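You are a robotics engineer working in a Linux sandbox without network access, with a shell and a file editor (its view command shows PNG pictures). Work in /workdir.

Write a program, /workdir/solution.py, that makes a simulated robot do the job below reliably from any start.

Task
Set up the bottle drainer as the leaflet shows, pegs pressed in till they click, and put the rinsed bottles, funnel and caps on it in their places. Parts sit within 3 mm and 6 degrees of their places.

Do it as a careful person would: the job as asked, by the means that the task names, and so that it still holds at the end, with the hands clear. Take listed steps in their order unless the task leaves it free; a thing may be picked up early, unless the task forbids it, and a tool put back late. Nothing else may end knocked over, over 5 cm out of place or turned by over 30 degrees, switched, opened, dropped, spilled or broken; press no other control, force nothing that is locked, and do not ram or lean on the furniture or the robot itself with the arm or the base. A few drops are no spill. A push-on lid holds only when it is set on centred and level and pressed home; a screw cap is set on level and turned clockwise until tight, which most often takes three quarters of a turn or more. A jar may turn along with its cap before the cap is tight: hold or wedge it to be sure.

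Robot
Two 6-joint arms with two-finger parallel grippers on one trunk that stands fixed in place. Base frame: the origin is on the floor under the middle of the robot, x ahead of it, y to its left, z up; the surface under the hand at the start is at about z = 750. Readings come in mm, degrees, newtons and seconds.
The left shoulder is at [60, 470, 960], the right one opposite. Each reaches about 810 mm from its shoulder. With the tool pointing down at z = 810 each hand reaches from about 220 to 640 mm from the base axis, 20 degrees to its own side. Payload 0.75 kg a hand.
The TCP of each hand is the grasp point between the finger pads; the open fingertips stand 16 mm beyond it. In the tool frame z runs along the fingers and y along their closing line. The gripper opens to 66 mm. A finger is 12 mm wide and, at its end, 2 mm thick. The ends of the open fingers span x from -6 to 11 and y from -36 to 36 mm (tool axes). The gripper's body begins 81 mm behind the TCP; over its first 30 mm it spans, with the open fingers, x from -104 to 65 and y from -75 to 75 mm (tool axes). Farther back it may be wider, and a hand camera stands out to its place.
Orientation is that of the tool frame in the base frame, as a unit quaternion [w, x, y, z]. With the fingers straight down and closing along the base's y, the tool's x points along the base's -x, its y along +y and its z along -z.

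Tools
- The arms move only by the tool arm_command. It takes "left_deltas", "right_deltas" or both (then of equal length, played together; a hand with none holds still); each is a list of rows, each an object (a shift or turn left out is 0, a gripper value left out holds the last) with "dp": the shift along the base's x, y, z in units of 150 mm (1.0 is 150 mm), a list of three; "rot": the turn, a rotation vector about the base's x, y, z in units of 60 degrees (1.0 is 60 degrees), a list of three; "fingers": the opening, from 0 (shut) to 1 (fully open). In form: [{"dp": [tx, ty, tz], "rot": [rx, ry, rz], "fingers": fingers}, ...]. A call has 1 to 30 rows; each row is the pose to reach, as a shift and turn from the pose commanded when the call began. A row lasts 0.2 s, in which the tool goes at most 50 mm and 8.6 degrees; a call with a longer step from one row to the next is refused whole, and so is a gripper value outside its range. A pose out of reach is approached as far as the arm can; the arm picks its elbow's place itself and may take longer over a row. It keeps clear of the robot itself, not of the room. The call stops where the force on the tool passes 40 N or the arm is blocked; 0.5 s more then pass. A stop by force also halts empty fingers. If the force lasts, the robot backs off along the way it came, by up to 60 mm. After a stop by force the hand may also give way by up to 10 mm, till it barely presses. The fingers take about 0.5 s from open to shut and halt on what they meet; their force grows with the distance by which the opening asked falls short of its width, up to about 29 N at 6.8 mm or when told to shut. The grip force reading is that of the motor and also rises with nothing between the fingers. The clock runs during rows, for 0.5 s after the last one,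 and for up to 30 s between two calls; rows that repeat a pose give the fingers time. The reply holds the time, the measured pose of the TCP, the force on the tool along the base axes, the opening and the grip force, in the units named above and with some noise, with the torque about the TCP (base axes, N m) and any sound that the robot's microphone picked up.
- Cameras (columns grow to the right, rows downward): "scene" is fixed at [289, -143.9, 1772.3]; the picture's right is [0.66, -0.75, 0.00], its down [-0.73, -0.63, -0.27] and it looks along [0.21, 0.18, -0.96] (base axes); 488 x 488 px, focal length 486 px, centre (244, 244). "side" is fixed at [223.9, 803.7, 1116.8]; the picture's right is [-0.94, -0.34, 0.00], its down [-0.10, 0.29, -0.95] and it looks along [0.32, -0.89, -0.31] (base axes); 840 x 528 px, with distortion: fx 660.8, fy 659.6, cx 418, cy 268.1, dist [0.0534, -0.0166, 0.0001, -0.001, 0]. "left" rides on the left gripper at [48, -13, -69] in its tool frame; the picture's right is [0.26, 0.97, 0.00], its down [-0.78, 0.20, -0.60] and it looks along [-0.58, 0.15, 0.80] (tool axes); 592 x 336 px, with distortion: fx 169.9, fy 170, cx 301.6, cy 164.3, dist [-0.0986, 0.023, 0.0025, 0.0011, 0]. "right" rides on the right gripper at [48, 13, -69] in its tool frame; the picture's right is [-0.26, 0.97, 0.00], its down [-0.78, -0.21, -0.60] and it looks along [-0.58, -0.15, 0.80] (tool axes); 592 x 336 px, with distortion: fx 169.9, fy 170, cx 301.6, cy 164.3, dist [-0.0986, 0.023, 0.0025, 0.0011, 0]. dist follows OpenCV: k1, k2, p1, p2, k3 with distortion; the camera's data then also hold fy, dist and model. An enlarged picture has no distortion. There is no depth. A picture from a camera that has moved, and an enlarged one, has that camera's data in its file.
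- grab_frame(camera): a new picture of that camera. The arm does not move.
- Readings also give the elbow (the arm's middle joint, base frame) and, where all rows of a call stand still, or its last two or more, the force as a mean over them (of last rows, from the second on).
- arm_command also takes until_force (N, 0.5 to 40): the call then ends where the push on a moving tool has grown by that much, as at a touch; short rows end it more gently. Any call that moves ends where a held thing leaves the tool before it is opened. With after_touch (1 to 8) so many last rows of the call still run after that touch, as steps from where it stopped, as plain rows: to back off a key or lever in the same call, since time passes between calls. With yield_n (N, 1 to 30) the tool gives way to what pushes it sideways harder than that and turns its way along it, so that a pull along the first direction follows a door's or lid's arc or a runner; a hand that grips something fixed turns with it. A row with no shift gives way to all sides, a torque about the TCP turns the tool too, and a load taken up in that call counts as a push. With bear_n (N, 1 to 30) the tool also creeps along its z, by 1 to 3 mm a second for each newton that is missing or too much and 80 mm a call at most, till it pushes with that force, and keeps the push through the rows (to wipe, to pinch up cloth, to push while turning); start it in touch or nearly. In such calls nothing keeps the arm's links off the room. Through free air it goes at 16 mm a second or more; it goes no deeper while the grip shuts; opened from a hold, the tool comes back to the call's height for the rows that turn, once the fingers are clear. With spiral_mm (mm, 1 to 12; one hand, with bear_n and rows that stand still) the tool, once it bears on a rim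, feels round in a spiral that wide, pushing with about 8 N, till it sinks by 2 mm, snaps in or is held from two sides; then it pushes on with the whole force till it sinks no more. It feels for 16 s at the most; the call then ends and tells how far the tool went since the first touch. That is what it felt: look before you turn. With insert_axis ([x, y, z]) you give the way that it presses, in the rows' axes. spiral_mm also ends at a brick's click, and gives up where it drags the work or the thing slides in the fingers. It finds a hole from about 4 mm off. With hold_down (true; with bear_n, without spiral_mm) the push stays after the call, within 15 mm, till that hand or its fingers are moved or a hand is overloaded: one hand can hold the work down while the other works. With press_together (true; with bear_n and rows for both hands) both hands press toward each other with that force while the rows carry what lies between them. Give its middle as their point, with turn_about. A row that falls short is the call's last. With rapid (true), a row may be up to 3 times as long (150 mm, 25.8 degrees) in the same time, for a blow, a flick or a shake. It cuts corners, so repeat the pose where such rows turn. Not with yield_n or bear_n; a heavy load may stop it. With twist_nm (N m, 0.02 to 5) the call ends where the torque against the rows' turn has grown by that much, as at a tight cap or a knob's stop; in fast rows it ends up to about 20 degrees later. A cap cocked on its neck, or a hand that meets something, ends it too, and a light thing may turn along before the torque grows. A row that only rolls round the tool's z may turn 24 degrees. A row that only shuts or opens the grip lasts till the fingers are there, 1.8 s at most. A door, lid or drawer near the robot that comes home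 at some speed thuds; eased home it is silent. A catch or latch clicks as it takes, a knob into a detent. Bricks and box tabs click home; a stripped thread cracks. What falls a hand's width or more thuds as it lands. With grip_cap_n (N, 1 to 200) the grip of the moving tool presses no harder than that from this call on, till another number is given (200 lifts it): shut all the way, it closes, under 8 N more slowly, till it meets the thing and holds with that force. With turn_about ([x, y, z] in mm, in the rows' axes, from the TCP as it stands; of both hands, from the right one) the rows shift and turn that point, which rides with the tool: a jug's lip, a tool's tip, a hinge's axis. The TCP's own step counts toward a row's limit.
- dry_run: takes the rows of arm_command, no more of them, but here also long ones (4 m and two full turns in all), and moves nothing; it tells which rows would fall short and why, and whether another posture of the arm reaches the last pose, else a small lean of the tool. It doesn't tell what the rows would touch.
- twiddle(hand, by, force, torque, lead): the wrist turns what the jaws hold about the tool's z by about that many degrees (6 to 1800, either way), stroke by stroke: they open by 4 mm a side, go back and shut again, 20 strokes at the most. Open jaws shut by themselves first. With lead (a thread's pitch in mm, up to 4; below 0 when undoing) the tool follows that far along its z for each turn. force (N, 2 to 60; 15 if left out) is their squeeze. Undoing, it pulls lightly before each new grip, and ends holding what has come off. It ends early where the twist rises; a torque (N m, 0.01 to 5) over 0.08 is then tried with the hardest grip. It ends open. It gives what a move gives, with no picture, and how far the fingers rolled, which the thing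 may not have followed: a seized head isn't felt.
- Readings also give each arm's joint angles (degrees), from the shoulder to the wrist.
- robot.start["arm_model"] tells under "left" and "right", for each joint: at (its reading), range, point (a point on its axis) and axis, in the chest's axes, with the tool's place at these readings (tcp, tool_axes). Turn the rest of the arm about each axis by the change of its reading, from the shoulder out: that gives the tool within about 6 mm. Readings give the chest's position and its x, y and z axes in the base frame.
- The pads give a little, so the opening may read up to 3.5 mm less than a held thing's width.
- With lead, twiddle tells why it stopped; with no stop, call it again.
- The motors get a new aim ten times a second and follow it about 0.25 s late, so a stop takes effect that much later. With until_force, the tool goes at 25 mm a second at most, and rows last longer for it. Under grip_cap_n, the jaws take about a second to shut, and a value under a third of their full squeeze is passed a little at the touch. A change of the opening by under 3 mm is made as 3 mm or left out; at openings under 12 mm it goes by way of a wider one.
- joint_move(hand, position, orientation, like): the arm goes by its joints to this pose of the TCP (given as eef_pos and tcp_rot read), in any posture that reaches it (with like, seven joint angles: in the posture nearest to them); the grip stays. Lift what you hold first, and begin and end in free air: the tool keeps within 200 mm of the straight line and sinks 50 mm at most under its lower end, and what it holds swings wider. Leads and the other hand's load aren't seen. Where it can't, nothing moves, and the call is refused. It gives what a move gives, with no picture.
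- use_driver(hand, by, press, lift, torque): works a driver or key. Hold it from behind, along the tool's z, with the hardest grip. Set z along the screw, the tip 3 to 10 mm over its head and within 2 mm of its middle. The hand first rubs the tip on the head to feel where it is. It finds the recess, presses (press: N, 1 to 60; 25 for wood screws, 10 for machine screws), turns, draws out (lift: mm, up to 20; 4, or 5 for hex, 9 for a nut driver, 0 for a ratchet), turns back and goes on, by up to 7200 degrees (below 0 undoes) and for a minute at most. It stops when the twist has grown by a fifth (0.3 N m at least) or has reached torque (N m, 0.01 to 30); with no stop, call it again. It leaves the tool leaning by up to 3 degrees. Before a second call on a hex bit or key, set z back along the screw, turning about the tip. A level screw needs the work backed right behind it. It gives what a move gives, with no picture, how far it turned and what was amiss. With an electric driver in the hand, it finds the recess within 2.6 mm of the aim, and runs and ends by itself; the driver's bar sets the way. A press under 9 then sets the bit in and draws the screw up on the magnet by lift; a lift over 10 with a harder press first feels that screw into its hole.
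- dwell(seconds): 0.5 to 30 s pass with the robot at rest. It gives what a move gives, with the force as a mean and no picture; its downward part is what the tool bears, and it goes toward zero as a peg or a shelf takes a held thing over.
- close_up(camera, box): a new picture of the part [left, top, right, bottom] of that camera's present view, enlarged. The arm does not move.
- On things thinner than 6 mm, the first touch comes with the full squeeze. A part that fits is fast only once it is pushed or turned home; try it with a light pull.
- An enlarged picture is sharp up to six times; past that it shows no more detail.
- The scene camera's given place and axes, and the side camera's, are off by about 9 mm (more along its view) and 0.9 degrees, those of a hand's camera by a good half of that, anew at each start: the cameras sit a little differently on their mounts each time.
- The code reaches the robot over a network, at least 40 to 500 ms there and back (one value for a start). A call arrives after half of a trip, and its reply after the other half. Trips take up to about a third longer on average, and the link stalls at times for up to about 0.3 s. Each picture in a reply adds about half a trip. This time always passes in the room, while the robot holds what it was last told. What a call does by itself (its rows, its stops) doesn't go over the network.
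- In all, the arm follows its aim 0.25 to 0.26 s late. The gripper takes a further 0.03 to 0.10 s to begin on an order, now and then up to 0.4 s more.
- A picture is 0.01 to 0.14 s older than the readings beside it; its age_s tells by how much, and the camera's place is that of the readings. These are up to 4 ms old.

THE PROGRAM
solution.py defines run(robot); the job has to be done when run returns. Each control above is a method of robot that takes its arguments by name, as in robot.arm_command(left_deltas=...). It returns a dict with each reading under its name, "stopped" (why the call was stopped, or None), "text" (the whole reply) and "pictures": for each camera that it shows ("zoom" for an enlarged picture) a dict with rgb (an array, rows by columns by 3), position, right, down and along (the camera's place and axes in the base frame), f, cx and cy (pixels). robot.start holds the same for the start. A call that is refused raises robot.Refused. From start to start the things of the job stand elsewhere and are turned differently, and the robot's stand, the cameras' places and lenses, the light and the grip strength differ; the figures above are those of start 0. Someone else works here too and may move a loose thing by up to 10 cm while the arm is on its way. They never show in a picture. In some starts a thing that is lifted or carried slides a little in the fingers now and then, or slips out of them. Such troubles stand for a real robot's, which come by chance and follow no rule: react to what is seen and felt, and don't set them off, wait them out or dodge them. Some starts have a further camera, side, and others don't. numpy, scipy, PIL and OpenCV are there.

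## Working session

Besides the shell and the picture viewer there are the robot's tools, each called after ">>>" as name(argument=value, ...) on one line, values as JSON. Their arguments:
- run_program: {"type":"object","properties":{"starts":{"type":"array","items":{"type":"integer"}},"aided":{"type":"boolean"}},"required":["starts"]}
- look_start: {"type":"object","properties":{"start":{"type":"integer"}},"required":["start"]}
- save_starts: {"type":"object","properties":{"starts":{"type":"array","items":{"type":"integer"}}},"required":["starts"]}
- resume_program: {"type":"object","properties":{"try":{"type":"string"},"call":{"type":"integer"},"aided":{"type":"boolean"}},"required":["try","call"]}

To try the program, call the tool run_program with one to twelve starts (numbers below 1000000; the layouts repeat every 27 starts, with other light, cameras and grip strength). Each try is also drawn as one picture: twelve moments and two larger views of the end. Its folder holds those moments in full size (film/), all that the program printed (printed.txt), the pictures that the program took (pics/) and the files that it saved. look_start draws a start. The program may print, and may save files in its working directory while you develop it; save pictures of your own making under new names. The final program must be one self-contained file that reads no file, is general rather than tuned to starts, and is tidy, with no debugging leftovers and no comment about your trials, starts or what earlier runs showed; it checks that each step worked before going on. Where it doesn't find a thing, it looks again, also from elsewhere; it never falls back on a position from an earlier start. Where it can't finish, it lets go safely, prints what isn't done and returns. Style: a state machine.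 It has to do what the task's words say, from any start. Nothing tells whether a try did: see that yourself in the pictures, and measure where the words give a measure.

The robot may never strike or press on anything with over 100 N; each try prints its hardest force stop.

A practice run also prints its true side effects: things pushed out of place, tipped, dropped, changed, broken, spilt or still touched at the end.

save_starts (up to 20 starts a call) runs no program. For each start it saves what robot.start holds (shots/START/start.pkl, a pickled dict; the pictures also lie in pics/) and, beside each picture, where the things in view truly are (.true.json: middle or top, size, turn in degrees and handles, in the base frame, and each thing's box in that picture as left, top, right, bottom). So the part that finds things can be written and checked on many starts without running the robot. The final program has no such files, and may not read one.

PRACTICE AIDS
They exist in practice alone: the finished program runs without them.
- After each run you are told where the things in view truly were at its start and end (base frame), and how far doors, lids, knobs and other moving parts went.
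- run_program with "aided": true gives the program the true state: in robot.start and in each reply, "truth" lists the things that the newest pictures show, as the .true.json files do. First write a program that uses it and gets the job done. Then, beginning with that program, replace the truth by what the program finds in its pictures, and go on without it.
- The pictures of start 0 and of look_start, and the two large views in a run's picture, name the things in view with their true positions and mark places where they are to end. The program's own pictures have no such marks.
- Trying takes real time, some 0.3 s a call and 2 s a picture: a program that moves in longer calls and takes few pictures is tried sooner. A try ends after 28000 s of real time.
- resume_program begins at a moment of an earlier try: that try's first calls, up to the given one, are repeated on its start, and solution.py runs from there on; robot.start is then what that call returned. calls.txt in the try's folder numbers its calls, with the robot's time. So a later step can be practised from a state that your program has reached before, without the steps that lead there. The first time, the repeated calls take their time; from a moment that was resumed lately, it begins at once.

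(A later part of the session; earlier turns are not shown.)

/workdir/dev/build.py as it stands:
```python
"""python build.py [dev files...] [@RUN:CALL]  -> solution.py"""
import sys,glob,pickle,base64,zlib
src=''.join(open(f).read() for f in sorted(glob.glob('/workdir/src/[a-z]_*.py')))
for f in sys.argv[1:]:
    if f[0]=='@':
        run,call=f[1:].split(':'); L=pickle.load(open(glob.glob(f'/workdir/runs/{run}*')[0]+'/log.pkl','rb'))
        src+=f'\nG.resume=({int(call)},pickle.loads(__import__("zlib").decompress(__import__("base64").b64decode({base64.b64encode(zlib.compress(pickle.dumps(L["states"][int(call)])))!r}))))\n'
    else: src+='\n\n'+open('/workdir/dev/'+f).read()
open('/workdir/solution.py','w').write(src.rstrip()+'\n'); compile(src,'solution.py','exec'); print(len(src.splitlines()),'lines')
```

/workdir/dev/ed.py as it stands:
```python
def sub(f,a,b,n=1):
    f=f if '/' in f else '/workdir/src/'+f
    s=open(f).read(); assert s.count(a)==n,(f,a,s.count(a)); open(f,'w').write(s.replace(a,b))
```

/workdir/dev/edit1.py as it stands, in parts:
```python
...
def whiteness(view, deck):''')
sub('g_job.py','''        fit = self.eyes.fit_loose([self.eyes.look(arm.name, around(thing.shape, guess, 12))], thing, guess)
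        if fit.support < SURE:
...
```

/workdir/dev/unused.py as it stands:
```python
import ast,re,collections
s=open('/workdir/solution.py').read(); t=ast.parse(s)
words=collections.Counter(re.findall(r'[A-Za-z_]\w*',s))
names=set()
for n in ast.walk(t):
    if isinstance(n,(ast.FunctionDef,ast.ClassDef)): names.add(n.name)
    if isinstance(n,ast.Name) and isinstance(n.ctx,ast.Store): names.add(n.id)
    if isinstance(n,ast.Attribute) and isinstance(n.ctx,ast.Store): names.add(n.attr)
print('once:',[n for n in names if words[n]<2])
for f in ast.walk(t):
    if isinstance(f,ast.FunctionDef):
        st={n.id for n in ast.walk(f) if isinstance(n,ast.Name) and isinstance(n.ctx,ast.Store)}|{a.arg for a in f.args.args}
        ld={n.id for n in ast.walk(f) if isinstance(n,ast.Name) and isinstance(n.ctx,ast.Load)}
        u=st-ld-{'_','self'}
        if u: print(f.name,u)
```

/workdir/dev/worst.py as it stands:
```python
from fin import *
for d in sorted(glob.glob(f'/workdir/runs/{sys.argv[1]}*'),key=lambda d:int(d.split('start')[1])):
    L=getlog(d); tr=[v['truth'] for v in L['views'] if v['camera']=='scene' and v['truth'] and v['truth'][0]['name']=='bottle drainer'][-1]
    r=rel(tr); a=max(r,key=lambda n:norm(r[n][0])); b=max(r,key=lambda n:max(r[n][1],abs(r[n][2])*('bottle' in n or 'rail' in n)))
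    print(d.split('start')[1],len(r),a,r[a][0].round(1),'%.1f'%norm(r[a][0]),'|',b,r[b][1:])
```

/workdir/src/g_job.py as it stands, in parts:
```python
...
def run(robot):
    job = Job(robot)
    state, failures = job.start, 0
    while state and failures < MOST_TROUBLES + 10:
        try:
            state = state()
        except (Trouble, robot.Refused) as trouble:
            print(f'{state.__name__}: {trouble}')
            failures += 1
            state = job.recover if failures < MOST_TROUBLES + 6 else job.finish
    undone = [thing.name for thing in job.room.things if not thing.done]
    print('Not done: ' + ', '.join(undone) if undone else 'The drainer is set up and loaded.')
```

>>> run_program(starts=[150,152,155,156,157,158,159,161,162,164,165,181], aided=true)

```text
start 150: the program ran to its end; ended at 1149 s after 705 calls; force stops 0; side effects: none; picture: runs/036_start150/film.png
truly, at the start (base frame, mm): bottle drainer middle [591.0, -105.0, 762.0], turned -92.0 degrees; cap rail middle [520.0, -402.0, 768.0], turned -88.0 degrees; rinsed pink bottle middle [618.0, 242.0, 771.0], turned -90.0 degrees; rinsed cap middle [453.0, -350.0, 763.0], turned 2.0 degrees; rinsed green bottle middle [618.0, 167.0, 771.0], turned -90.0 degrees; rinsed cap middle [414.0, -236.0, 759.0], turned -118.0 degrees; rinsed orange bottle middle [463.0, 167.0, 769.0], turned -90.0 degrees; rinsed cap middle [436.0, -401.0, 763.0], turned -121.0 degrees; rinsed purple bottle middle [463.0, 92.0, 769.0], turned -90.0 degrees; rinsed cap middle [456.0, -452.0, 763.0], turned -88.0 degrees; rinsed yellow bottle middle [463.0, 242.0, 769.0], turned -90.0 degrees; rinsed cap middle [457.0, -500.0, 763.0], turned -88.0 degrees; small funnel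 middle [625.0, 93.0, 787.0], turned -90.0 degrees; long peg middle [579.0, -300.0, 830.0], turned -88.0 degrees; long peg middle [581.0, -340.0, 830.0], turned -88.0 degrees; long peg middle [582.0, -380.0, 830.0], turned -88.0 degrees
truly, at the end (base frame, mm): bottle drainer middle [553.0, -107.0, 762.0], turned -92.0 degrees; cap rail middle [483.0, -104.0, 776.0], turned -92.0 degrees; rinsed pink bottle middle [614.0, -27.0, 844.0], turned -94.0 degrees; rinsed cap middle [484.0, -61.0, 787.0], turned -60.0 degrees; rinsed green bottle middle [607.0, -191.0, 844.0], turned -92.0 degrees; rinsed cap middle [485.0, -17.0, 787.0], turned -53.0 degrees; rinsed orange bottle middle [548.0, -25.0, 827.0], turned -94.0 degrees; rinsed cap middle [483.0, -105.0, 787.0], turned 117.0 degrees; rinsed purple bottle middle [544.0, -106.0, 826.0], turned -93.0 degrees; rinsed cap middle [480.0, -149.0, 787.0], turned 59.0 degrees; rinsed yellow bottle middle [541.0, -189.0, 826.0], turned -95.0 degrees; rinsed cap middle [479.0, -190.0, 787.0], turned 92.0 degrees; small funnel middle [609.0, -109.0, 803.0], turned 167.0 degrees; long peg middle [614.0, -27.0, 830.0], turned 12.0 degrees; long peg middle [610.0, -110.0, 830.0], turned -34.0 degrees; long peg middle [607.0, -191.0, 830.0], turned 42.0 degrees
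SUMMARY done 18/18; 193 redo left short peg [3.05 1.8 ] | 273 fetch funnel: the funnel is not where it was | 357 redo green bottle [1.41 5.47]

start 152: the program ran to its end; ended at 1095 s after 700 calls; force stops 0; side effects: none; picture: runs/036_start152/film.png
truly, at the start (base frame, mm): bottle drainer middle [501.0, -48.0, 762.0], turned -91.0 degrees; cap rail middle [398.0, -340.0, 768.0], turned -90.0 degrees; rinsed pink bottle middle [522.0, 315.0, 771.0], turned -92.0 degrees; rinsed cap middle [313.0, -256.0, 763.0], turned -5.0 degrees; rinsed green bottle middle [520.0, 240.0, 771.0], turned -92.0 degrees; rinsed cap middle [510.0, -280.0, 759.0], turned 114.0 degrees; rinsed orange bottle middle [365.0, 245.0, 769.0], turned -92.0 degrees; rinsed cap middle [511.0, -417.0, 759.0], turned -129.0 degrees; rinsed purple bottle middle [362.0, 170.0, 769.0], turned -92.0 degrees; rinsed cap middle [329.0, -322.0, 763.0], turned -65.0 degrees; rinsed yellow bottle middle [367.0, 320.0, 769.0], turned -92.0 degrees; rinsed cap middle [332.0, -436.0, 763.0], turned -90.0 degrees; small funnel middle [525.0, 166.0, 787.0], turned -92.0 degrees; long peg middle [460.0, -240.0, 830.0], turned -90.0 degrees; long peg middle [460.0, -280.0, 830.0], turned -90.0 degrees; long peg middle [460.0, -320.0, 830.0], turned -90.0 degrees
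truly, at the end (base frame, mm): bottle drainer middle [501.0, -48.0, 762.0], turned -91.0 degrees; cap rail middle [432.0, -46.0, 776.0], turned -91.0 degrees; rinsed pink bottle middle [560.0, 33.0, 845.0], turned 88.0 degrees; rinsed cap middle [432.0, 41.0, 787.0], turned -113.0 degrees; rinsed green bottle middle [557.0, -130.0, 845.0], turned -95.0 degrees; rinsed cap middle [432.0, -2.0, 787.0], turned 142.0 degrees; rinsed orange bottle middle [495.0, 36.0, 827.0], turned 89.0 degrees; rinsed cap middle [431.0, -90.0, 787.0], turned -115.0 degrees; rinsed purple bottle middle [491.0, -47.0, 826.0], turned -93.0 degrees; rinsed cap middle [431.0, -47.0, 787.0], turned -174.0 degrees; rinsed yellow bottle middle [491.0, -129.0, 826.0], turned -91.0 degrees; rinsed cap middle [430.0, -133.0, 787.0], turned -167.0 degrees; small funnel middle [560.0, -47.0, 803.0], turned -2.0 degrees; long peg middle [561.0, 33.0, 830.0], turned -30.0 degrees; long peg middle [559.0, -49.0, 830.0], turned -31.0 degrees; long peg middle [557.0, -131.0, 830.0], turned -47.0 degrees
SUMMARY done 18/18; 332 redo green bottle [0.88 4.23] | 354 redo green bottle [0.74 4.31]

start 155: the program ran to its end; ended at 1021 s after 747 calls; force stops 0; side effects: none; picture: runs/036_start155/film.png
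truly, at the start (base frame, mm): bottle drainer middle [519.0, -100.0, 762.0], turned -87.0 degrees; cap rail middle [448.0, -390.0, 768.0], turned -90.0 degrees; rinsed pink bottle middle [551.0, 266.0, 771.0], turned -92.0 degrees; rinsed cap middle [559.0, -315.0, 759.0], turned -156.0 degrees; rinsed green bottle middle [549.0, 191.0, 771.0], turned -92.0 degrees; rinsed cap middle [338.0, -233.0, 759.0], turned -149.0 degrees; rinsed orange bottle middle [394.0, 195.0, 769.0], turned -92.0 degrees; rinsed cap middle [393.0, -425.0, 763.0], turned 83.0 degrees; rinsed purple bottle middle [392.0, 120.0, 769.0], turned -92.0 degrees; rinsed cap middle [365.0, -337.0, 763.0], turned 34.0 degrees; rinsed yellow bottle middle [396.0, 270.0, 769.0], turned -92.0 degrees; rinsed cap middle [382.0, -486.0, 763.0], turned -90.0 degrees; small funnel middle [554.0, 117.0, 787.0], turned -92.0 degrees; long peg middle [510.0, -290.0, 830.0], turned -90.0 degrees; long peg middle [510.0, -330.0, 830.0], turned -90.0 degrees; long peg middle [510.0, -370.0, 830.0], turned -90.0 degrees
truly, at the end (base frame, mm): bottle drainer middle [519.0, -100.0, 762.0], turned -87.0 degrees; cap rail middle [449.0, -103.0, 776.0], turned -86.0 degrees; rinsed pink bottle middle [572.0, -15.0, 845.0], turned -88.0 degrees; rinsed cap middle [447.0, -60.0, 787.0], turned -138.0 degrees; rinsed green bottle middle [581.0, -179.0, 844.0], turned -87.0 degrees; rinsed cap middle [444.0, -17.0, 787.0], turned -41.0 degrees; rinsed orange bottle middle [506.0, -19.0, 826.0], turned -89.0 degrees; rinsed cap middle [452.0, -148.0, 787.0], turned -19.0 degrees; rinsed purple bottle middle [511.0, -100.0, 826.0], turned -88.0 degrees; rinsed cap middle [450.0, -105.0, 787.0], turned -76.0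 degrees; rinsed yellow bottle middle [516.0, -183.0, 826.0], turned -89.0 degrees; rinsed cap middle [454.0, -192.0, 787.0], turned -169.0 degrees; small funnel middle [577.0, -96.0, 803.0], turned 122.0 degrees; long peg middle [572.0, -14.0, 830.0], turned 20.0 degrees; long peg middle [577.0, -96.0, 830.0], turned 34.0 degrees; long peg middle [582.0, -178.0, 830.0], turned 48.0 degrees
SUMMARY done 18/18; 74 press left long peg: the left long peg did not snap in | 102 redo left long peg [3.77 1.63] | 262 press middle short peg: the middle short peg did not snap in | 707 redo cap 5 [2.67 0.52] | 724 redo cap 5 [2.42 0.8 ]

start 156: the program ran to its end; ended at 972 s after 718 calls; force stops 0; side effects: none; picture: runs/036_start156/film.png
truly, at the start (base frame, mm): bottle drainer middle [468.0, 5.0, 762.0], turned -85.0 degrees; cap rail middle [385.0, -302.0, 768.0], turned -84.0 degrees; rinsed pink bottle middle [502.0, 357.0, 771.0], turned -90.0 degrees; rinsed cap middle [329.0, -207.0, 763.0], turned -88.0 degrees; rinsed green bottle middle [502.0, 282.0, 771.0], turned -90.0 degrees; rinsed cap middle [319.0, -140.0, 759.0], turned -73.0 degrees; rinsed orange bottle middle [348.0, 282.0, 769.0], turned -90.0 degrees; rinsed cap middle [294.0, -291.0, 763.0], turned 92.0 degrees; rinsed purple bottle middle [348.0, 207.0, 769.0], turned -90.0 degrees; rinsed cap middle [325.0, -357.0, 763.0], turned -84.0 degrees; rinsed yellow bottle middle [348.0, 357.0, 769.0], turned -90.0 degrees; rinsed cap middle [330.0, -405.0, 763.0], turned -84.0 degrees; small funnel middle [510.0, 208.0, 787.0], turned -90.0 degrees; long peg middle [436.0, -196.0, 830.0], turned -84.0 degrees; long peg middle [441.0, -236.0, 830.0], turned -84.0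 degrees; long peg middle [445.0, -276.0, 830.0], turned -84.0 degrees
truly, at the end (base frame, mm): bottle drainer middle [469.0, 7.0, 762.0], turned -85.0 degrees; cap rail middle [399.0, 0.0, 776.0], turned -85.0 degrees; rinsed pink bottle middle [520.0, 94.0, 845.0], turned 95.0 degrees; rinsed cap middle [396.0, 43.0, 787.0], turned 156.0 degrees; rinsed green bottle middle [534.0, -71.0, 844.0], turned -85.0 degrees; rinsed cap middle [391.0, 87.0, 787.0], turned 24.0 degrees; rinsed orange bottle middle [454.0, 88.0, 827.0], turned 94.0 degrees; rinsed cap middle [399.0, 0.0, 787.0], turned -53.0 degrees; rinsed purple bottle middle [461.0, 6.0, 827.0], turned 95.0 degrees; rinsed cap middle [403.0, -44.0, 787.0], turned 42.0 degrees; rinsed yellow bottle middle [469.0, -76.0, 826.0], turned -84.0 degrees; rinsed cap middle [408.0, -87.0, 787.0], turned 86.0 degrees; small funnel middle [526.0, 12.0, 803.0], turned -128.0 degrees; long peg middle [520.0, 93.0, 830.0], turned -11.0 degrees; long peg middle [526.0, 12.0, 830.0], turned -24.0 degrees; long peg middle [534.0, -70.0, 830.0], turned -40.0 degrees
SUMMARY done 18/18; 93 redo middle long peg [5.29 2.32] | 192 redo left short peg [3.41 2.05] | 236 redo middle short peg [2.31 1.41] | 509 fetch cap 1: the cap 1 is not where it was | 523 fetch cap 1: the cap 1 is not where it was | 620 redo cap 3 [3.12 0.68] | 640 redo cap 3 [4.68 0.57]

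start 157: the program ran to its end; ended at 1062 s after 700 calls; force stops 0; side effects: none; picture: runs/036_start157/film.png
truly, at the start (base frame, mm): bottle drainer middle [557.0, -48.0, 762.0], turned -88.0 degrees; cap rail middle [477.0, -338.0, 768.0], turned -85.0 degrees; rinsed pink bottle middle [604.0, 309.0, 771.0], turned -91.0 degrees; rinsed cap middle [403.0, -247.0, 763.0], turned -85.0 degrees; rinsed green bottle middle [603.0, 234.0, 771.0], turned -91.0 degrees; rinsed cap middle [407.0, -295.0, 763.0], turned -85.0 degrees; rinsed orange bottle middle [448.0, 236.0, 769.0], turned -91.0 degrees; rinsed cap middle [411.0, -343.0, 763.0], turned -85.0 degrees; rinsed purple bottle middle [447.0, 161.0, 769.0], turned -91.0 degrees; rinsed cap middle [415.0, -391.0, 763.0], turned -85.0 degrees; rinsed yellow bottle middle [450.0, 311.0, 769.0], turned -91.0 degrees; rinsed cap middle [419.0, -439.0, 763.0], turned -85.0 degrees; small funnel middle [609.0, 160.0, 787.0], turned -91.0 degrees; long peg middle [531.0, -233.0, 830.0], turned -85.0 degrees; long peg middle [534.0, -273.0, 830.0], turned -85.0 degrees; long peg middle [537.0, -313.0, 830.0], turned -85.0 degrees
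truly, at the end (base frame, mm): bottle drainer middle [523.0, -55.0, 762.0], turned -88.0 degrees; cap rail middle [453.0, -56.0, 776.0], turned -88.0 degrees; rinsed pink bottle middle [578.0, 29.0, 845.0], turned 91.0 degrees; rinsed cap middle [451.0, 31.0, 787.0], turned -145.0 degrees; rinsed green bottle middle [583.0, -135.0, 845.0], turned -92.0 degrees; rinsed cap middle [452.0, -12.0, 787.0], turned -159.0 degrees; rinsed orange bottle middle [512.0, 28.0, 827.0], turned 91.0 degrees; rinsed cap middle [454.0, -55.0, 787.0], turned -173.0 degrees; rinsed purple bottle middle [514.0, -54.0, 827.0], turned -91.0 degrees; rinsed cap middle [454.0, -101.0, 787.0], turned 172.0 degrees; rinsed yellow bottle middle [517.0, -137.0, 826.0], turned -92.0 degrees; rinsed cap middle [456.0, -144.0, 787.0], turned -173.0 degrees; small funnel middle [579.0, -53.0, 803.0], turned 104.0 degrees; long peg middle [578.0, 29.0, 830.0], turned 17.0 degrees; long peg middle [580.0, -53.0, 830.0], turned -43.0 degrees; long peg middle [583.0, -135.0, 830.0], turned 30.0 degrees
SUMMARY done 18/18; 116 redo middle long peg [2.75 1.2 ] | 589 redo cap 3 [2.13 0.51] | 645 redo cap 4 [2.25 0.75]

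start 158: the program ran to its end; ended at 916 s after 614 calls; force stops 0; side effects: none; picture: runs/036_start158/film.png
truly, at the start (base frame, mm): bottle drainer middle [401.0, -101.0, 762.0], turned -90.0 degrees; cap rail middle [339.0, -390.0, 768.0], turned -91.0 degrees; rinsed pink bottle middle [462.0, 252.0, 771.0], turned -90.0 degrees; rinsed cap middle [275.0, -293.0, 763.0], turned -91.0 degrees; rinsed green bottle middle [462.0, 177.0, 771.0], turned -90.0 degrees; rinsed cap middle [274.0, -341.0, 763.0], turned -91.0 degrees; rinsed orange bottle middle [307.0, 177.0, 769.0], turned -90.0 degrees; rinsed cap middle [290.0, -416.0, 763.0], turned -180.0 degrees; rinsed purple bottle middle [307.0, 102.0, 769.0], turned -90.0 degrees; rinsed cap middle [257.0, -244.0, 759.0], turned 103.0 degrees; rinsed yellow bottle middle [307.0, 252.0, 769.0], turned -90.0 degrees; rinsed cap middle [272.0, -485.0, 763.0], turned -91.0 degrees; small funnel middle [470.0, 103.0, 787.0], turned -90.0 degrees; long peg middle [403.0, -291.0, 830.0], turned -91.0 degrees; long peg middle [402.0, -331.0, 830.0], turned -91.0 degrees; long peg middle [402.0, -371.0, 830.0], turned -91.0 degrees
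truly, at the end (base frame, mm): bottle drainer middle [401.0, -101.0, 762.0], turned -90.0 degrees; cap rail middle [331.0, -100.0, 776.0], turned 90.0 degrees; rinsed pink bottle middle [459.0, -18.0, 845.0], turned 90.0 degrees; rinsed cap middle [331.0, -57.0, 787.0], turned 14.0 degrees; rinsed green bottle middle [458.0, -183.0, 844.0], turned -91.0 degrees; rinsed cap middle [331.0, -100.0, 787.0], turned 143.0 degrees; rinsed orange bottle middle [393.0, -19.0, 826.0], turned 89.0 degrees; rinsed cap middle [332.0, -145.0, 787.0], turned 34.0 degrees; rinsed purple bottle middle [392.0, -101.0, 826.0], turned -90.0 degrees; rinsed cap middle [331.0, -14.0, 787.0], turned -165.0 degrees; rinsed yellow bottle middle [392.0, -184.0, 826.0], turned -92.0 degrees; rinsed cap middle [330.0, -189.0, 787.0], turned 74.0 degrees; small funnel middle [458.0, -101.0, 803.0], turned -117.0 degrees; long peg middle [459.0, -19.0, 830.0], turned 60.0 degrees; long peg middle [458.0, -102.0, 830.0], turned 61.0 degrees; long peg middle [459.0, -183.0, 830.0], turned 44.0 degrees
SUMMARY done 18/18; 103 redo middle long peg [2.29 0.99]

start 159: the program ran to its end; ended at 977 s after 658 calls; force stops 0; side effects: none; picture: runs/036_start159/film.png
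truly, at the start (base frame, mm): bottle drainer middle [439.0, -110.0, 762.0], turned -89.0 degrees; cap rail middle [380.0, -404.0, 768.0], turned -90.0 degrees; rinsed pink bottle middle [522.0, 264.0, 771.0], turned -92.0 degrees; rinsed cap middle [314.0, -309.0, 763.0], turned -90.0 degrees; rinsed green bottle middle [518.0, 189.0, 771.0], turned -92.0 degrees; rinsed cap middle [512.0, -375.0, 759.0], turned 109.0 degrees; rinsed orange bottle middle [363.0, 196.0, 769.0], turned -92.0 degrees; rinsed cap middle [511.0, -298.0, 759.0], turned 64.0 degrees; rinsed purple bottle middle [360.0, 121.0, 769.0], turned -92.0 degrees; rinsed cap middle [305.0, -239.0, 759.0], turned -90.0 degrees; rinsed yellow bottle middle [367.0, 271.0, 769.0], turned -92.0 degrees; rinsed cap middle [315.0, -501.0, 763.0], turned -90.0 degrees; small funnel middle [523.0, 115.0, 787.0], turned -92.0 degrees; long peg middle [442.0, -304.0, 830.0], turned -90.0 degrees; long peg middle [442.0, -344.0, 830.0], turned -90.0 degrees; long peg middle [442.0, -384.0, 830.0], turned -90.0 degrees
truly, at the end (base frame, mm): bottle drainer middle [439.0, -110.0, 762.0], turned -90.0 degrees; cap rail middle [369.0, -110.0, 776.0], turned 91.0 degrees; rinsed pink bottle middle [496.0, -28.0, 845.0], turned 90.0 degrees; rinsed cap middle [369.0, -111.0, 787.0], turned 150.0 degrees; rinsed green bottle middle [496.0, -192.0, 845.0], turned -90.0 degrees; rinsed cap middle [369.0, -155.0, 787.0], turned 125.0 degrees; rinsed orange bottle middle [430.0, -28.0, 826.0], turned 90.0 degrees; rinsed cap middle [369.0, -67.0, 787.0], turned 81.0 degrees; rinsed purple bottle middle [430.0, -110.0, 827.0], turned -90.0 degrees; rinsed cap middle [367.0, -23.0, 787.0], turned -61.0 degrees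; rinsed yellow bottle middle [431.0, -192.0, 826.0], turned -88.0 degrees; rinsed cap middle [369.0, -198.0, 787.0], turned 63.0 degrees; small funnel middle [496.0, -109.0, 803.0], turned 116.0 degrees; long peg middle [496.0, -28.0, 830.0], turned -43.0 degrees; long peg middle [497.0, -109.0, 830.0], turned 60.0 degrees; long peg middle [498.0, -191.0, 830.0], turned 60.0 degrees
SUMMARY done 18/18; 68 redo left long peg [2.67 1.17] | 550 redo cap 3 [2.78 0.09] | 591 redo cap 4 [2.02 0.16] | 634 redo cap 5 [1.91 0.13]

start 161: the program ran to its end; ended at 1049 s after 676 calls; force stops 0; side effects: none; picture: runs/036_start161/film.png
truly, at the start (base frame, mm): bottle drainer middle [486.0, -107.0, 762.0], turned -87.0 degrees; cap rail middle [448.0, -390.0, 768.0], turned -90.0 degrees; rinsed pink bottle middle [559.0, 255.0, 771.0], turned -93.0 degrees; rinsed cap middle [561.0, -408.0, 759.0], turned -67.0 degrees; rinsed green bottle middle [554.0, 180.0, 771.0], turned -93.0 degrees; rinsed cap middle [373.0, -299.0, 763.0], turned 26.0 degrees; rinsed orange bottle middle [400.0, 189.0, 769.0], turned -93.0 degrees; rinsed cap middle [560.0, -288.0, 759.0], turned 137.0 degrees; rinsed purple bottle middle [396.0, 114.0, 769.0], turned -93.0 degrees; rinsed cap middle [382.0, -438.0, 763.0], turned -90.0 degrees; rinsed yellow bottle middle [404.0, 264.0, 769.0], turned -93.0 degrees; rinsed cap middle [382.0, -486.0, 763.0], turned -90.0 degrees; small funnel middle [558.0, 106.0, 787.0], turned -93.0 degrees; long peg middle [510.0, -290.0, 830.0], turned -90.0 degrees; long peg middle [510.0, -330.0, 830.0], turned -90.0 degrees; long peg middle [510.0, -370.0, 830.0], turned -90.0 degrees
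truly, at the end (base frame, mm): bottle drainer middle [486.0, -107.0, 762.0], turned -87.0 degrees; cap rail middle [416.0, -110.0, 776.0], turned -87.0 degrees; rinsed pink bottle middle [539.0, -21.0, 845.0], turned -86.0 degrees; rinsed cap middle [416.0, -110.0, 787.0], turned -49.0 degrees; rinsed green bottle middle [548.0, -186.0, 844.0], turned -89.0 degrees; rinsed cap middle [414.0, -67.0, 787.0], turned -60.0 degrees; rinsed orange bottle middle [472.0, -25.0, 826.0], turned -87.0 degrees; rinsed cap middle [411.0, -24.0, 787.0], turned 141.0 degrees; rinsed purple bottle middle [477.0, -108.0, 826.0], turned -89.0 degrees; rinsed cap middle [419.0, -154.0, 787.0], turned 48.0 degrees; rinsed yellow bottle middle [482.0, -188.0, 826.0], turned -88.0 degrees; rinsed cap middle [421.0, -198.0, 787.0], turned -131.0 degrees; small funnel middle [543.0, -103.0, 803.0], turned 14.0 degrees; long peg middle [539.0, -22.0, 830.0], turned -26.0 degrees; long peg middle [544.0, -104.0, 830.0], turned 30.0 degrees; long peg middle [548.0, -185.0, 830.0], turned 51.0 degrees
SUMMARY done 18/18;

start 162: the program ran to its end; ended at 1072 s after 691 calls; force stops 0; side effects: none; picture: runs/036_start162/film.png
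truly, at the start (base frame, mm): bottle drainer middle [557.0, 4.0, 762.0], turned -94.0 degrees; cap rail middle [478.0, -284.0, 768.0], turned -86.0 degrees; rinsed pink bottle middle [613.0, 357.0, 771.0], turned -89.0 degrees; rinsed cap middle [420.0, -185.0, 763.0], turned -108.0 degrees; rinsed green bottle middle [613.0, 282.0, 771.0], turned -89.0 degrees; rinsed cap middle [401.0, -259.0, 763.0], turned -147.0 degrees; rinsed orange bottle middle [458.0, 281.0, 769.0], turned -89.0 degrees; rinsed cap middle [609.0, -331.0, 759.0], turned -34.0 degrees; rinsed purple bottle middle [459.0, 206.0, 769.0], turned -89.0 degrees; rinsed cap middle [415.0, -336.0, 763.0], turned -86.0 degrees; rinsed yellow bottle middle [458.0, 356.0, 769.0], turned -89.0 degrees; rinsed cap middle [419.0, -384.0, 763.0], turned -86.0 degrees; small funnel middle [622.0, 209.0, 787.0], turned -89.0 degrees; long peg middle [532.0, -179.0, 830.0], turned -86.0 degrees; long peg middle [535.0, -219.0, 830.0], turned -86.0 degrees; long peg middle [538.0, -259.0, 830.0], turned -86.0 degrees
truly, at the end (base frame, mm): bottle drainer middle [522.0, 3.0, 762.0], turned -95.0 degrees; cap rail middle [453.0, 9.0, 776.0], turned -95.0 degrees; rinsed pink bottle middle [588.0, 80.0, 845.0], turned 84.0 degrees; rinsed cap middle [461.0, 97.0, 787.0], turned -172.0 degrees; rinsed green bottle middle [572.0, -84.0, 844.0], turned -99.0 degrees; rinsed cap middle [457.0, 53.0, 787.0], turned 133.0 degrees; rinsed orange bottle middle [522.0, 86.0, 827.0], turned 86.0 degrees; rinsed cap middle [452.0, 11.0, 787.0], turned -7.0 degrees; rinsed purple bottle middle [514.0, 4.0, 827.0], turned -96.0 degrees; rinsed cap middle [448.0, -34.0, 787.0], turned 177.0 degrees; rinsed yellow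 bottle middle [507.0, -78.0, 827.0], turned -96.0 degrees; rinsed cap middle [445.0, -78.0, 787.0], turned 180.0 degrees; small funnel middle [579.0, -2.0, 803.0], turned -114.0 degrees; long peg middle [588.0, 79.0, 830.0], turned 85.0 degrees; long peg middle [580.0, -2.0, 830.0], turned 24.0 degrees; long peg middle [572.0, -84.0, 830.0], turned -51.0 degrees
SUMMARY done 18/18; 227 redo middle short peg [3.5  2.08] | 381 fetch purple bottle: the purple bottle is not where it was | 550 redo cap 1 [1.95 0.71]

start 164: the program ran to its end; ended at 989 s after 721 calls; force stops 0; side effects: none; picture: runs/036_start164/film.png
truly, at the start (base frame, mm): bottle drainer middle [395.0, 50.0, 762.0], turned -90.0 degrees; cap rail middle [343.0, -246.0, 768.0], turned -93.0 degrees; rinsed pink bottle middle [446.0, 424.0, 771.0], turned -87.0 degrees; rinsed cap middle [282.0, -147.0, 763.0], turned -93.0 degrees; rinsed green bottle middle [450.0, 349.0, 771.0], turned -87.0 degrees; rinsed cap middle [280.0, -195.0, 763.0], turned -93.0 degrees; rinsed orange bottle middle [295.0, 341.0, 769.0], turned -87.0 degrees; rinsed cap middle [278.0, -243.0, 763.0], turned -93.0 degrees; rinsed purple bottle middle [299.0, 267.0, 769.0], turned -87.0 degrees; rinsed cap middle [275.0, -291.0, 763.0], turned -93.0 degrees; rinsed yellow bottle middle [291.0, 416.0, 769.0], turned -87.0 degrees; rinsed cap middle [273.0, -339.0, 763.0], turned -93.0 degrees; small funnel middle [461.0, 276.0, 787.0], turned -87.0 degrees; long peg middle [410.0, -149.0, 830.0], turned -93.0 degrees; long peg middle [408.0, -189.0, 830.0], turned -93.0 degrees; long peg middle [406.0, -229.0, 830.0], turned -93.0 degrees
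truly, at the end (base frame, mm): bottle drainer middle [395.0, 51.0, 762.0], turned -91.0 degrees; cap rail middle [325.0, 51.0, 776.0], turned -91.0 degrees; rinsed pink bottle middle [454.0, 133.0, 844.0], turned 89.0 degrees; rinsed cap middle [327.0, 141.0, 787.0], turned -4.0 degrees; rinsed green bottle middle [452.0, -31.0, 845.0], turned 90.0 degrees; rinsed cap middle [326.0, 96.0, 787.0], turned -35.0 degrees; rinsed orange bottle middle [388.0, 133.0, 827.0], turned 89.0 degrees; rinsed cap middle [325.0, 51.0, 787.0], turned -19.0 degrees; rinsed purple bottle middle [387.0, 51.0, 827.0], turned -92.0 degrees; rinsed cap middle [324.0, 8.0, 787.0], turned -33.0 degrees; rinsed yellow bottle middle [387.0, -31.0, 826.0], turned -91.0 degrees; rinsed cap middle [324.0, -36.0, 787.0], turned 27.0 degrees; small funnel middle [452.0, 51.0, 803.0], turned 3.0 degrees; long peg middle [454.0, 133.0, 830.0], turned 17.0 degrees; long peg middle [453.0, 51.0, 830.0], turned 31.0 degrees; long peg middle [453.0, -31.0, 830.0], turned -58.0 degrees
SUMMARY done 18/18; 68 redo left long peg [5.25 2.28] | 114 redo middle long peg [3.66 1.57] | 151 redo right long peg [3.37 1.45] | 187 lay cap rail: the cap rail did not go down into its trough | 229 press left short peg: the left short peg did not snap in | 255 redo left short peg [3.62 2.16] | 587 redo cap 1 [4.3 0.9]

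start 165: the program ran to its end; ended at 966 s after 698 calls; force stops 0; side effects: none; picture: runs/036_start165/film.png
truly, at the start (base frame, mm): bottle drainer middle [447.0, -89.0, 762.0], turned -87.0 degrees; cap rail middle [397.0, -392.0, 768.0], turned -90.0 degrees; rinsed pink bottle middle [509.0, 261.0, 771.0], turned -91.0 degrees; rinsed cap middle [508.0, -346.0, 759.0], turned 63.0 degrees; rinsed green bottle middle [508.0, 186.0, 771.0], turned -91.0 degrees; rinsed cap middle [331.0, -344.0, 763.0], turned -90.0 degrees; rinsed orange bottle middle [353.0, 190.0, 769.0], turned -91.0 degrees; rinsed cap middle [331.0, -392.0, 763.0], turned -90.0 degrees; rinsed purple bottle middle [351.0, 115.0, 769.0], turned -91.0 degrees; rinsed cap middle [284.0, -240.0, 759.0], turned 44.0 degrees; rinsed yellow bottle middle [354.0, 265.0, 769.0], turned -91.0 degrees; rinsed cap middle [331.0, -488.0, 763.0], turned -90.0 degrees; small funnel middle [514.0, 112.0, 787.0], turned -91.0 degrees; long peg middle [458.0, -292.0, 830.0], turned -90.0 degrees; long peg middle [459.0, -332.0, 830.0], turned -90.0 degrees; long peg middle [459.0, -372.0, 830.0], turned -90.0 degrees
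truly, at the end (base frame, mm): bottle drainer middle [447.0, -89.0, 762.0], turned -87.0 degrees; cap rail middle [378.0, -92.0, 776.0], turned 93.0 degrees; rinsed pink bottle middle [501.0, -4.0, 845.0], turned 94.0 degrees; rinsed cap middle [379.0, -92.0, 787.0], turned 97.0 degrees; rinsed green bottle middle [509.0, -167.0, 845.0], turned -86.0 degrees; rinsed cap middle [375.0, -50.0, 787.0], turned -12.0 degrees; rinsed orange bottle middle [435.0, -8.0, 826.0], turned 93.0 degrees; rinsed cap middle [382.0, -136.0, 787.0], turned 136.0 degrees; rinsed purple bottle middle [439.0, -88.0, 827.0], turned -87.0 degrees; rinsed cap middle [373.0, -5.0, 787.0], turned 93.0 degrees; rinsed yellow bottle middle [444.0, -170.0, 826.0], turned -87.0 degrees; rinsed cap middle [382.0, -180.0, 787.0], turned -165.0 degrees; small funnel middle [505.0, -85.0, 803.0], turned -14.0 degrees; long peg middle [501.0, -4.0, 830.0], turned 33.0 degrees; long peg middle [505.0, -85.0, 830.0], turned 47.0 degrees; long peg middle [510.0, -168.0, 830.0], turned 62.0 degrees
SUMMARY done 18/18; 66 redo left long peg [4.36 1.9 ] | 107 redo middle long peg [3.01 1.31] | 146 redo right long peg [2.32 1.02] | 235 redo middle short peg [3.21 1.91] | 358 redo green bottle [2.56 3.3 ] | 669 redo cap 5 [2.34 0.75]

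start 181: the program ran to its end; ended at 1453 s after 784 calls; force stops 0; side effects: none; picture: runs/036_start181/film.png
truly, at the start (base frame, mm): bottle drainer middle [599.0, -36.0, 762.0], turned -89.0 degrees; cap rail middle [473.0, -344.0, 768.0], turned -93.0 degrees; rinsed pink bottle middle [612.0, 323.0, 771.0], turned -87.0 degrees; rinsed cap middle [412.0, -245.0, 763.0], turned -93.0 degrees; rinsed green bottle middle [616.0, 248.0, 771.0], turned -87.0 degrees; rinsed cap middle [426.0, -297.0, 763.0], turned -101.0 degrees; rinsed orange bottle middle [461.0, 240.0, 769.0], turned -87.0 degrees; rinsed cap middle [408.0, -341.0, 763.0], turned -93.0 degrees; rinsed purple bottle middle [465.0, 165.0, 769.0], turned -87.0 degrees; rinsed cap middle [405.0, -389.0, 763.0], turned -93.0 degrees; rinsed yellow bottle middle [457.0, 315.0, 769.0], turned -87.0 degrees; rinsed cap middle [403.0, -437.0, 763.0], turned -93.0 degrees; small funnel middle [627.0, 175.0, 787.0], turned -87.0 degrees; long peg middle [540.0, -247.0, 830.0], turned -93.0 degrees; long peg middle [538.0, -287.0, 830.0], turned -93.0 degrees; long peg middle [536.0, -327.0, 830.0], turned -93.0 degrees
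truly, at the end (base frame, mm): bottle drainer middle [562.0, -41.0, 762.0], turned -90.0 degrees; cap rail middle [491.0, -41.0, 776.0], turned -90.0 degrees; rinsed pink bottle middle [618.0, 41.0, 845.0], turned 89.0 degrees; rinsed cap middle [490.0, 46.0, 787.0], turned -153.0 degrees; rinsed green bottle middle [620.0, -123.0, 845.0], turned -89.0 degrees; rinsed cap middle [491.0, 2.0, 787.0], turned -41.0 degrees; rinsed orange bottle middle [553.0, 40.0, 827.0], turned 90.0 degrees; rinsed cap middle [491.0, -43.0, 787.0], turned -172.0 degrees; rinsed purple bottle middle [554.0, -42.0, 827.0], turned -94.0 degrees; rinsed cap middle [491.0, -86.0, 787.0], turned -168.0 degrees; rinsed yellow bottle middle [554.0, -124.0, 827.0], turned -90.0 degrees; rinsed cap middle [493.0, -130.0, 787.0], turned -122.0 degrees; small funnel middle [620.0, -42.0, 803.0], turned 49.0 degrees; long peg middle [619.0, 41.0, 830.0], turned -165.0 degrees; long peg middle [620.0, -41.0, 830.0], turned 16.0 degrees; long peg middle [620.0, -123.0, 830.0], turned 14.0 degrees
SUMMARY done 18/18; 89 press left long peg: the left long peg did not snap in | 117 redo left long peg [3.01 1.29] | 255 redo left short peg [2.61 1.55] | 290 press middle short peg: the middle short peg did not snap in | 340 redo right short peg [2.31 1.35] | 433 redo green bottle [1.44 4.31] | 617 redo yellow bottle [0.72 4.13]
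```

```bash
cd /workdir/dev; export OMP_NUM_THREADS=1 OPENBLAS_NUM_THREADS=1; python build.py; cp ../solution.py /tmp/solution_036.py; python worst.py 036 | cut -c1-200
```

```text
2100 lines
150 15 cap 5 [-1.1  2.5 -0.5] 2.7 | yellow bottle (0, -3.0)
152 15 purple bottle [-2.   0.8 -1. ] 2.4 | green bottle (0, -4.0)
155 15 cap 3 [ 0.8 -1.4 -0.5] 1.7 | orange bottle (0, -2.0)
156 15 cap 2 [ 0.4 -1.8 -0.5] 1.9 | orange bottle (0, -1.0)
157 15 cap 3 [ 1.   2.4 -0.5] 2.7 | green bottle (0, -4.0)
158 15 yellow bottle [-1. -1. -1.] 1.7 | yellow bottle (0, -2.0)
159 15 cap 1 [-2.  -1.  -0.5] 2.3 | yellow bottle (0, 2.0)
161 15 orange bottle [-1.7  0.6 -1. ] 2.1 | green bottle (0, -2.0)
162 15 cap 3 [-0.4  1.9 -0.5] 2.0 | green bottle (0, -4.0)
164 15 right long peg [ 1.4  1.  -0.5] 1.8 | green bottle (0, 1.0)
165 15 cap 4 [ 2.6  0.5 -0.5] 2.7 | pink bottle (0, 1.0)
181 15 cap 1 [-2.  -1.  -0.5] 2.3 | purple bottle (1, -4.0)
```

```bash
cd /workdir/dev; cat > x.py <<'EOF'
from ed import sub
sub('g_job.py',"except (Trouble, robot.Refused) as trouble:","except (Trouble, robot.Refused, ValueError, IndexError) as trouble:")
EOF
python x.py; python build.py; awk 'length>120' ../solution.py; python unused.py; sed -n 1,30p ../solution.py; cat ../src/d_arm.py; grep -n -i -E "trial|start [0-9]|layout|debug|todo|earlier|run[s ]|open\(|pickle|truth" ../solution.py | cut -c1-140
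```

```text
2100 lines
once: ['run']
"""Sets up the bottle drainer and loads it with the bottles, the funnel and the caps.

Lengths are in mm and angles in degrees. Poses are 4x4 matrices, or stacks of them.
"""
import copy
from collections import namedtuple

import cv2
import numpy as np
from scipy.optimize import least_squares
from scipy.spatial.distance import cdist
from scipy.spatial.transform import Rotation

X, Y, Z = 0, 1, 2


class Trouble(Exception):
    """A step did not work."""


# ---------------------------------------------------------------- geometry

def shift(*offset):
    offset = np.asarray(offset[0] if len(offset) == 1 else offset, float)
    pose = np.zeros(offset.shape[:-1] + (4, 4)) + np.eye(4)
    pose[..., :3, 3] = offset
    return pose


def spin(axis, degrees):
# ---------------------------------------------------------------- the arms

LIMITS = np.array([[-160, 160], [-95, 65], [40, 160], [-166, 166], [14, 120], [-166, 166]], float)
STIFFNESS = np.array([1.2, 3.3, 4.5, .8, .8, .5])     # N m per degree
RUN_UP = np.array([1.2, 3.5, 1.5, 1.2, 1.2, 1.2])     # from how far a joint comes to rest repeatably
NIMBLE = np.array([1, .25, 1, .5, .5, .3])            # how well a joint takes small steps
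ARM_FREEDOM = np.array([1, .7, .7, 3, 2, 3, 5, 5, 7, .6, .6, .6, 1.5, 1.5, 1.5, .4, .4])
OPEN = 66.0


def links(q):
    """Frames of the six joints and of the tool, from the shoulder."""
    q = np.moveaxis(np.asarray(q, float), -1, 0)
    frames = [spin(Z, q[0])]
    for step in (spin(Y, q[1]), shift(59.55, 0, 300) @ spin(Y, q[2]), shift(0, 0, 300) @ spin(Z, q[3]),
                 spin(Y, q[4]), spin(Z, q[5]), shift(0, 0, 199.74)):
        frames.append(frames[-1] @ step)
    return frames


def angles(tool):
    """Joint angles for a tool pose from the shoulder: elbow up, wrist bent forward. NaN if out of reach."""
    wrist = at(tool) - 199.74 * tool[..., :3, Z]
    upper, offset = np.hypot(59.55, 300), np.arctan2(59.55, 300)
    cosine = (norm(wrist) ** 2 - upper ** 2 - 300 ** 2) / (600 * upper)
    bend = np.arccos(np.where(np.abs(cosine) < 1, cosine, np.nan))
    lean = np.arctan2(norm(wrist[..., :2]), wrist[..., Z]) - np.arctan2(300 * np.sin(bend), upper + 300 * cosine)
    q = np.degrees([np.arctan2(wrist[..., Y], wrist[..., X]), lean - offset, bend + offset])
    m = spin(Y, -q[1] - q[2]) @ spin(Z, -q[0]) @ tool
    hand = np.degrees([np.arctan2(m[..., Y, Z], m[..., X, Z]), np.arccos(np.clip(m[..., Z, Z], -1, 1)),
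                       np.arctan2(m[..., Z, Y], -m[..., Z, X])])
    return np.moveaxis(np.concatenate([q, hand]), 0, -1)


def torques(q, point, force, joints=6):
    """Joint torques in N m from a force at a point, which is given from the shoulder."""
    frames = links(q)
    return np.array([np.cross(point - at(frame), force) @ frame[:3, axis] / 1000 * (k < joints)
                     for k, (frame, axis) in enumerate(zip(frames, (Z, Y, Y, Z, Y, Z)))])


def give(q):
    """By how much the joints sag under the arm's weight, and by how much their friction lets them trail."""
    frames = links(q)
    loads = ((at(frames[2]), 6.5, 2), (at(frames[3]), 5.5, 3), (carry(frames[6], [[-5, 0, -90]])[0], 6.5, 6))
    torque = sum(torques(q, point, [0, 0, -weight], joints) for point, weight, joints in loads)
    return (torque * [0, .18, .075, .67, .25, 5] + [0, .11, .146, 0, -.07, 0],
            np.abs(torque) * [0, .075, 0, 0, 0, 0] + [.15, .58, .3, .1, .18, .1])


def hand_balls(side, opening):
    """The gripper as balls (x, y, z, radius) in the tool frame."""
    balls = []
    for z in (14.5, 12, 9, 5, 0, -6, -13, -22, -33, -45, -57):
        low, high, thick = (np.interp(-z, [-16, 0, 45, 60], values) for values in
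                            ([-4, -8, -26, -23], [7, 11, 26, 23], [2, 8, 27, 22]))
        radius = thick / 2
        for x in np.linspace(low + radius, high - radius, int((high - low) / thick) + 1):
            balls += [(x, way * (opening / 2 + radius), z, radius) for way in (1, -1)]
    balls += list(grid([-32, -10, 12], np.linspace(-63, 63, 8), [-81], [14]))
    balls += [(52, -13 * side, -78, 15), (32, -8 * side, -83, 9), (-100, 0, -112, 27), (-68, 0, -122, 18),
              (-45, 0, -120, 18), (-8, 0, -115, 33), (0, 0, -150, 30), (0, 0, -180, 36), (0, 0, -205, 36)]
    return np.array(balls, float)


def carry_balls(pose, balls):
    centres = carry(pose, balls[:, :3])
    return np.concatenate([centres, np.broadcast_to(balls[:, 3:], centres.shape[:-1] + (1,))], -1)


class Arm:
    """One arm. Joint angles are as they are read; poses are the true ones, after calibration."""

    def __init__(self, robot, name):
        self.robot, self.name, self.side = robot, name, 1 if name == 'left' else -1
        self.shoulder = shift(60, 470 * self.side, 960)
        self.errors = 0 * ARM_FREEDOM   # of the joints (6), the camera's mount (6) and the base (5)
        self.sounds, self.partner = '', None
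        self.read(robot.start)
        self.mount = inv(self.shoulder @ links(self.q)[-1]) @ camera_pose(robot.start['pictures'][name])
        self.mount[:3, 3] = 47.7, -12.65 * self.side, -69.3
        self.aim, self.way, self.trim = self.q.copy(), np.zeros(6), np.zeros(6)
        self.engaged = None             # the shape that the fingers are round
        self.held = self.grip = None    # the thing in the fingers and its pose in the tool frame

    def read(self, reply):
        self.reply = reply
        self.sounds += ' '.join(line for line in reply['text'].splitlines() if line.startswith('heard'))
        self.opening = reply[self.name + '_opening']
        q = np.array(reply[self.name + '_joint angles'])[[0, 1, 3, 4, 5, 6]]
        q[[0, 3, 5]] *= -self.side
        tool = shift(reply[self.name + '_eef_pos'])
        tool[:3, :3] = Rotation.from_quat(np.roll(reply[self.name + '_tcp_rot'], -1)).as_matrix()
        poses = self.shoulder @ links(q + np.r_[np.zeros((1, 6)), .01 * np.eye(6)])[-1]
        misses = change(poses, tool) / [.1, .1, .1, .06, .06, .06]
        slope = (misses[0] - misses[1:]) / .01
        self.q = q + np.linalg.solve(slope @ slope.T + np.eye(6) / .06 ** 2, slope @ misses[0])

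    def base(self, errors):
        return self.shoulder @ twist([*errors[12:], 0])

    def frames(self, q, errors=None):
        errors = self.errors if errors is None else errors
        base = self.base(errors)
        return [base @ frame for frame in links(q + errors[:6])]

    def tool(self, q=None):
        return self.frames(self.q if q is None else q)[-1]

    def load(self):
        """The pose of the held thing."""
        return self.tool() @ self.grip

    def camera(self, q=None, errors=None):
        errors = self.errors if errors is None else errors
        return self.frames(self.q if q is None else q, errors)[-1] @ self.mount @ twist(errors[6:12])

    def joints(self, tool):
        return angles(inv(self.base(self.errors)) @ tool) - self.errors[:6]

    def balls(self, q=None, opening=None, load=True):
        """The hand, what it holds and the forearm as balls in the world."""
        frames = self.frames(self.q if q is None else q)
        hand = hand_balls(self.side, self.opening if opening is None else opening)
        if load and self.held:
            hand = np.r_[hand, carry_balls(self.grip, self.held.shape.balls)]
        forearm = grid([0], [0], np.arange(-300, -20, 45), [34])
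        return np.concatenate([carry_balls(frames[-1], hand), carry_balls(frames[3], forearm)], -2)

    def send(self, path, opening=None, **options):
        """Commands a list of joint angles, in as many rows as they need."""
        rows = [self.aim]
        for q in path:
            for count in range(1, 200):
                part = np.linspace(rows[-1], q, count + 1)
                poses = links(part)[-1]
                steps = change(poses[:-1], poses[1:])
                if norm(steps[:, :3]).max() < 48 and norm(steps[:, 3:]).max() < 8.3:
                    break
            rows += list(part[1:])
        grip = {} if opening is None else {'fingers': float(np.clip(opening / OPEN, 0, 1))}
        while len(rows) > 1:
            poses = links(rows[:31])[-1]
            steps = change(poses[0], poses[1:])
            count = int(np.cumprod(norm(steps[:, 3:]) < 168).sum())
            deltas = [dict(grip, dp=list(step[:3] / 150), rot=list(step[3:] / 60)) for step in steps[:count]]
            reply = self.robot.arm_command(**{self.name + '_deltas': deltas}, **options)
            rows = rows[count:]
            self.aim = rows[0]
            for arm in (self, self.partner):
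                arm.read(reply)
            if reply['stopped'] or np.abs(self.q - self.aim - give(self.q)[0]).max() > 8:
                raise Trouble(f'the {self.name} arm did not get there: {reply["stopped"] or "it fell short"}')

    def rest_at(self, q):
        """Gives the arm an absolute aim, since a call that ends short leaves the last one unknown."""
        tool = self.shoulder @ links(q)[-1]
        like = np.insert(q * [-self.side, 1, 1, -self.side, 1, -self.side], 2, 0)
        turn = np.roll(Rotation.from_matrix(tool[:3, :3]).as_quat(), 1)
        self.aim, self.way, self.trim = q.copy(), np.zeros(6), np.zeros(6)
        try:
            self.read(self.robot.joint_move(hand=self.name, position=list(at(tool)), orientation=list(turn),
                                            like=list(like)))
        except self.robot.Refused:
            self.aim = self.q.copy()

    def command(self, q):
        sag, trail = give(q)
        return q - sag + trail * self.way - self.trim

    def commands(self, path):
        """What takes the joints along a path, making up for sag and friction."""
        commands, last = [], self.q + self.aim - self.command(self.q)
        for q in path:
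            self.way = np.clip(self.way + (q - last) / .15, -1, 1)
            commands.append(self.command(q))
            last = q
        return np.array(commands)

    def follow(self, path, opening=None):
        self.send(self.commands(path), opening)

    def line(self, start, goal, pace):
        """Joint angles along a straight line of the tool, pace mm apart."""
        path = self.joints(between(start, goal, int(norm(at(goal) - at(start)) / pace) + 1))
        if not np.isfinite(path).all() or np.abs(np.diff(np.r_[[self.q], path], axis=0)).max() > 45:
            raise Trouble(f'the {self.name} arm cannot go straight there')
        return path

    def glide(self, offset, pace=8.0):
        """Shifts the tool along a straight line."""
        self.follow(self.line(self.tool(), shift(offset) @ self.tool(), pace))

    def steer(self, tool, pace=6.0):
        """Goes straight on to a pose, and notes by how much the joints miss it."""
        path = self.line(self.tool(), tool, pace)
        self.follow(np.r_[path, path[-1:]])
        self.trim = self.trim + .5 * np.clip(self.q - path[-1], -1, 1)

    def settle(self, tool, onward, within=1.2, rounds=2, path=(), opening=None):
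        """Brings the tool to rest at a pose, each joint arriving the way that it has to go on."""
        q, ahead = self.joints(tool), self.joints(shift(onward) @ tool)
        if not np.isfinite(q + ahead).all():
            raise Trouble(f'the {self.name} arm cannot reach there')
        way = np.where(np.abs(ahead - q) > .1, np.sign(ahead - q), 1.0)
        back = -way * RUN_UP
        away = at(self.tool(q + back + 2 * give(q)[1] * way)) - at(tool)
        back += (q - ahead) * max(0, (away @ onward / norm(onward) + 3) / norm(onward))
        for _ in range(rounds):
            self.way = way
            aim = self.command(q)
            path = [waypoint - give(waypoint)[0] for waypoint in path]
            self.send(path + [aim + back * k / 6 for k in (6, 6, 5, 4, 3, 2, 1, 0, 0)], opening)
            self.trim = self.trim + .6 * np.clip(self.q - q, -1.5, 1.5)
            path = ()
            if norm(at(self.tool()) - at(tool)) < within:
                break

    def creep(self, tool, point, within=.6, rounds=6):
        """Nudges the joints till a point in the tool frame is straight over or under where a tool pose has it."""
        weight = np.array([1, 1, .15, .6, .6, .3]) ** 2
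        for _ in range(rounds):
            poses = self.tool(self.q + np.r_[np.zeros((1, 6)), .01 * np.eye(6)])
            misses = change(poses @ shift(point), tool @ shift(point))
            if norm(misses[0, :2]) < within:
                break
            slope = (misses[0] - misses[1:]) / .01
            step = np.linalg.solve(slope * weight @ slope.T + np.diag((1.2 / NIMBLE) ** 2), slope * weight @ misses[0])
            step[1] = max(step[1], 0)
            way = np.clip(self.way + step / .1, -1, 1)
            nudge, self.way = .8 * step + .7 * give(self.q)[1] * (way - self.way), way
            self.send([self.aim + nudge] * 2)
        self.trim = self.trim + self.command(self.q) - self.aim

    def push(self, aims, point, forces):
        """Commands joint angles together with the deflections that press down at a point."""
        per_newton = torques(self.q + self.errors[:6], point - at(self.shoulder), [0, 0, -1]) / STIFFNESS
        self.send(aims + np.outer(forces, per_newton))

    def ease(self):
        """Stops pressing."""
        self.way, self.trim = np.zeros(6), np.zeros(6)
        self.send(np.linspace(self.aim, self.command(self.q), 4)[1:])

    def open(self, opening, rows=1):
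        self.send([self.aim] * rows, opening)

    def close(self, shape):
        """Closes the fingers, gently on a soft thing, and tells whether they hold it."""
        self.send([self.aim], 0, grip_cap_n=14 if shape.soft else 200)
        return self.holds(shape)

    def holds(self, shape):
        least, most = (-9, .3) if shape.soft else (-3.5, 3)
        return least < self.opening - shape.width < most

    def squeeze(self, shape, pose):
        """How the fingers flatten a soft thing at a pose, in the thing's frame."""
        grip = inv(self.tool()) @ pose
        return inv(grip) @ np.diag([1, min(1, (self.opening + 1.2) / shape.width) if shape.soft else 1, 1, 1]) @ grip
861:    def open(self, opening, rows=1):
1705:        arm.open(max(arm.opening, loose(arm.engaged)), rows=2)
```

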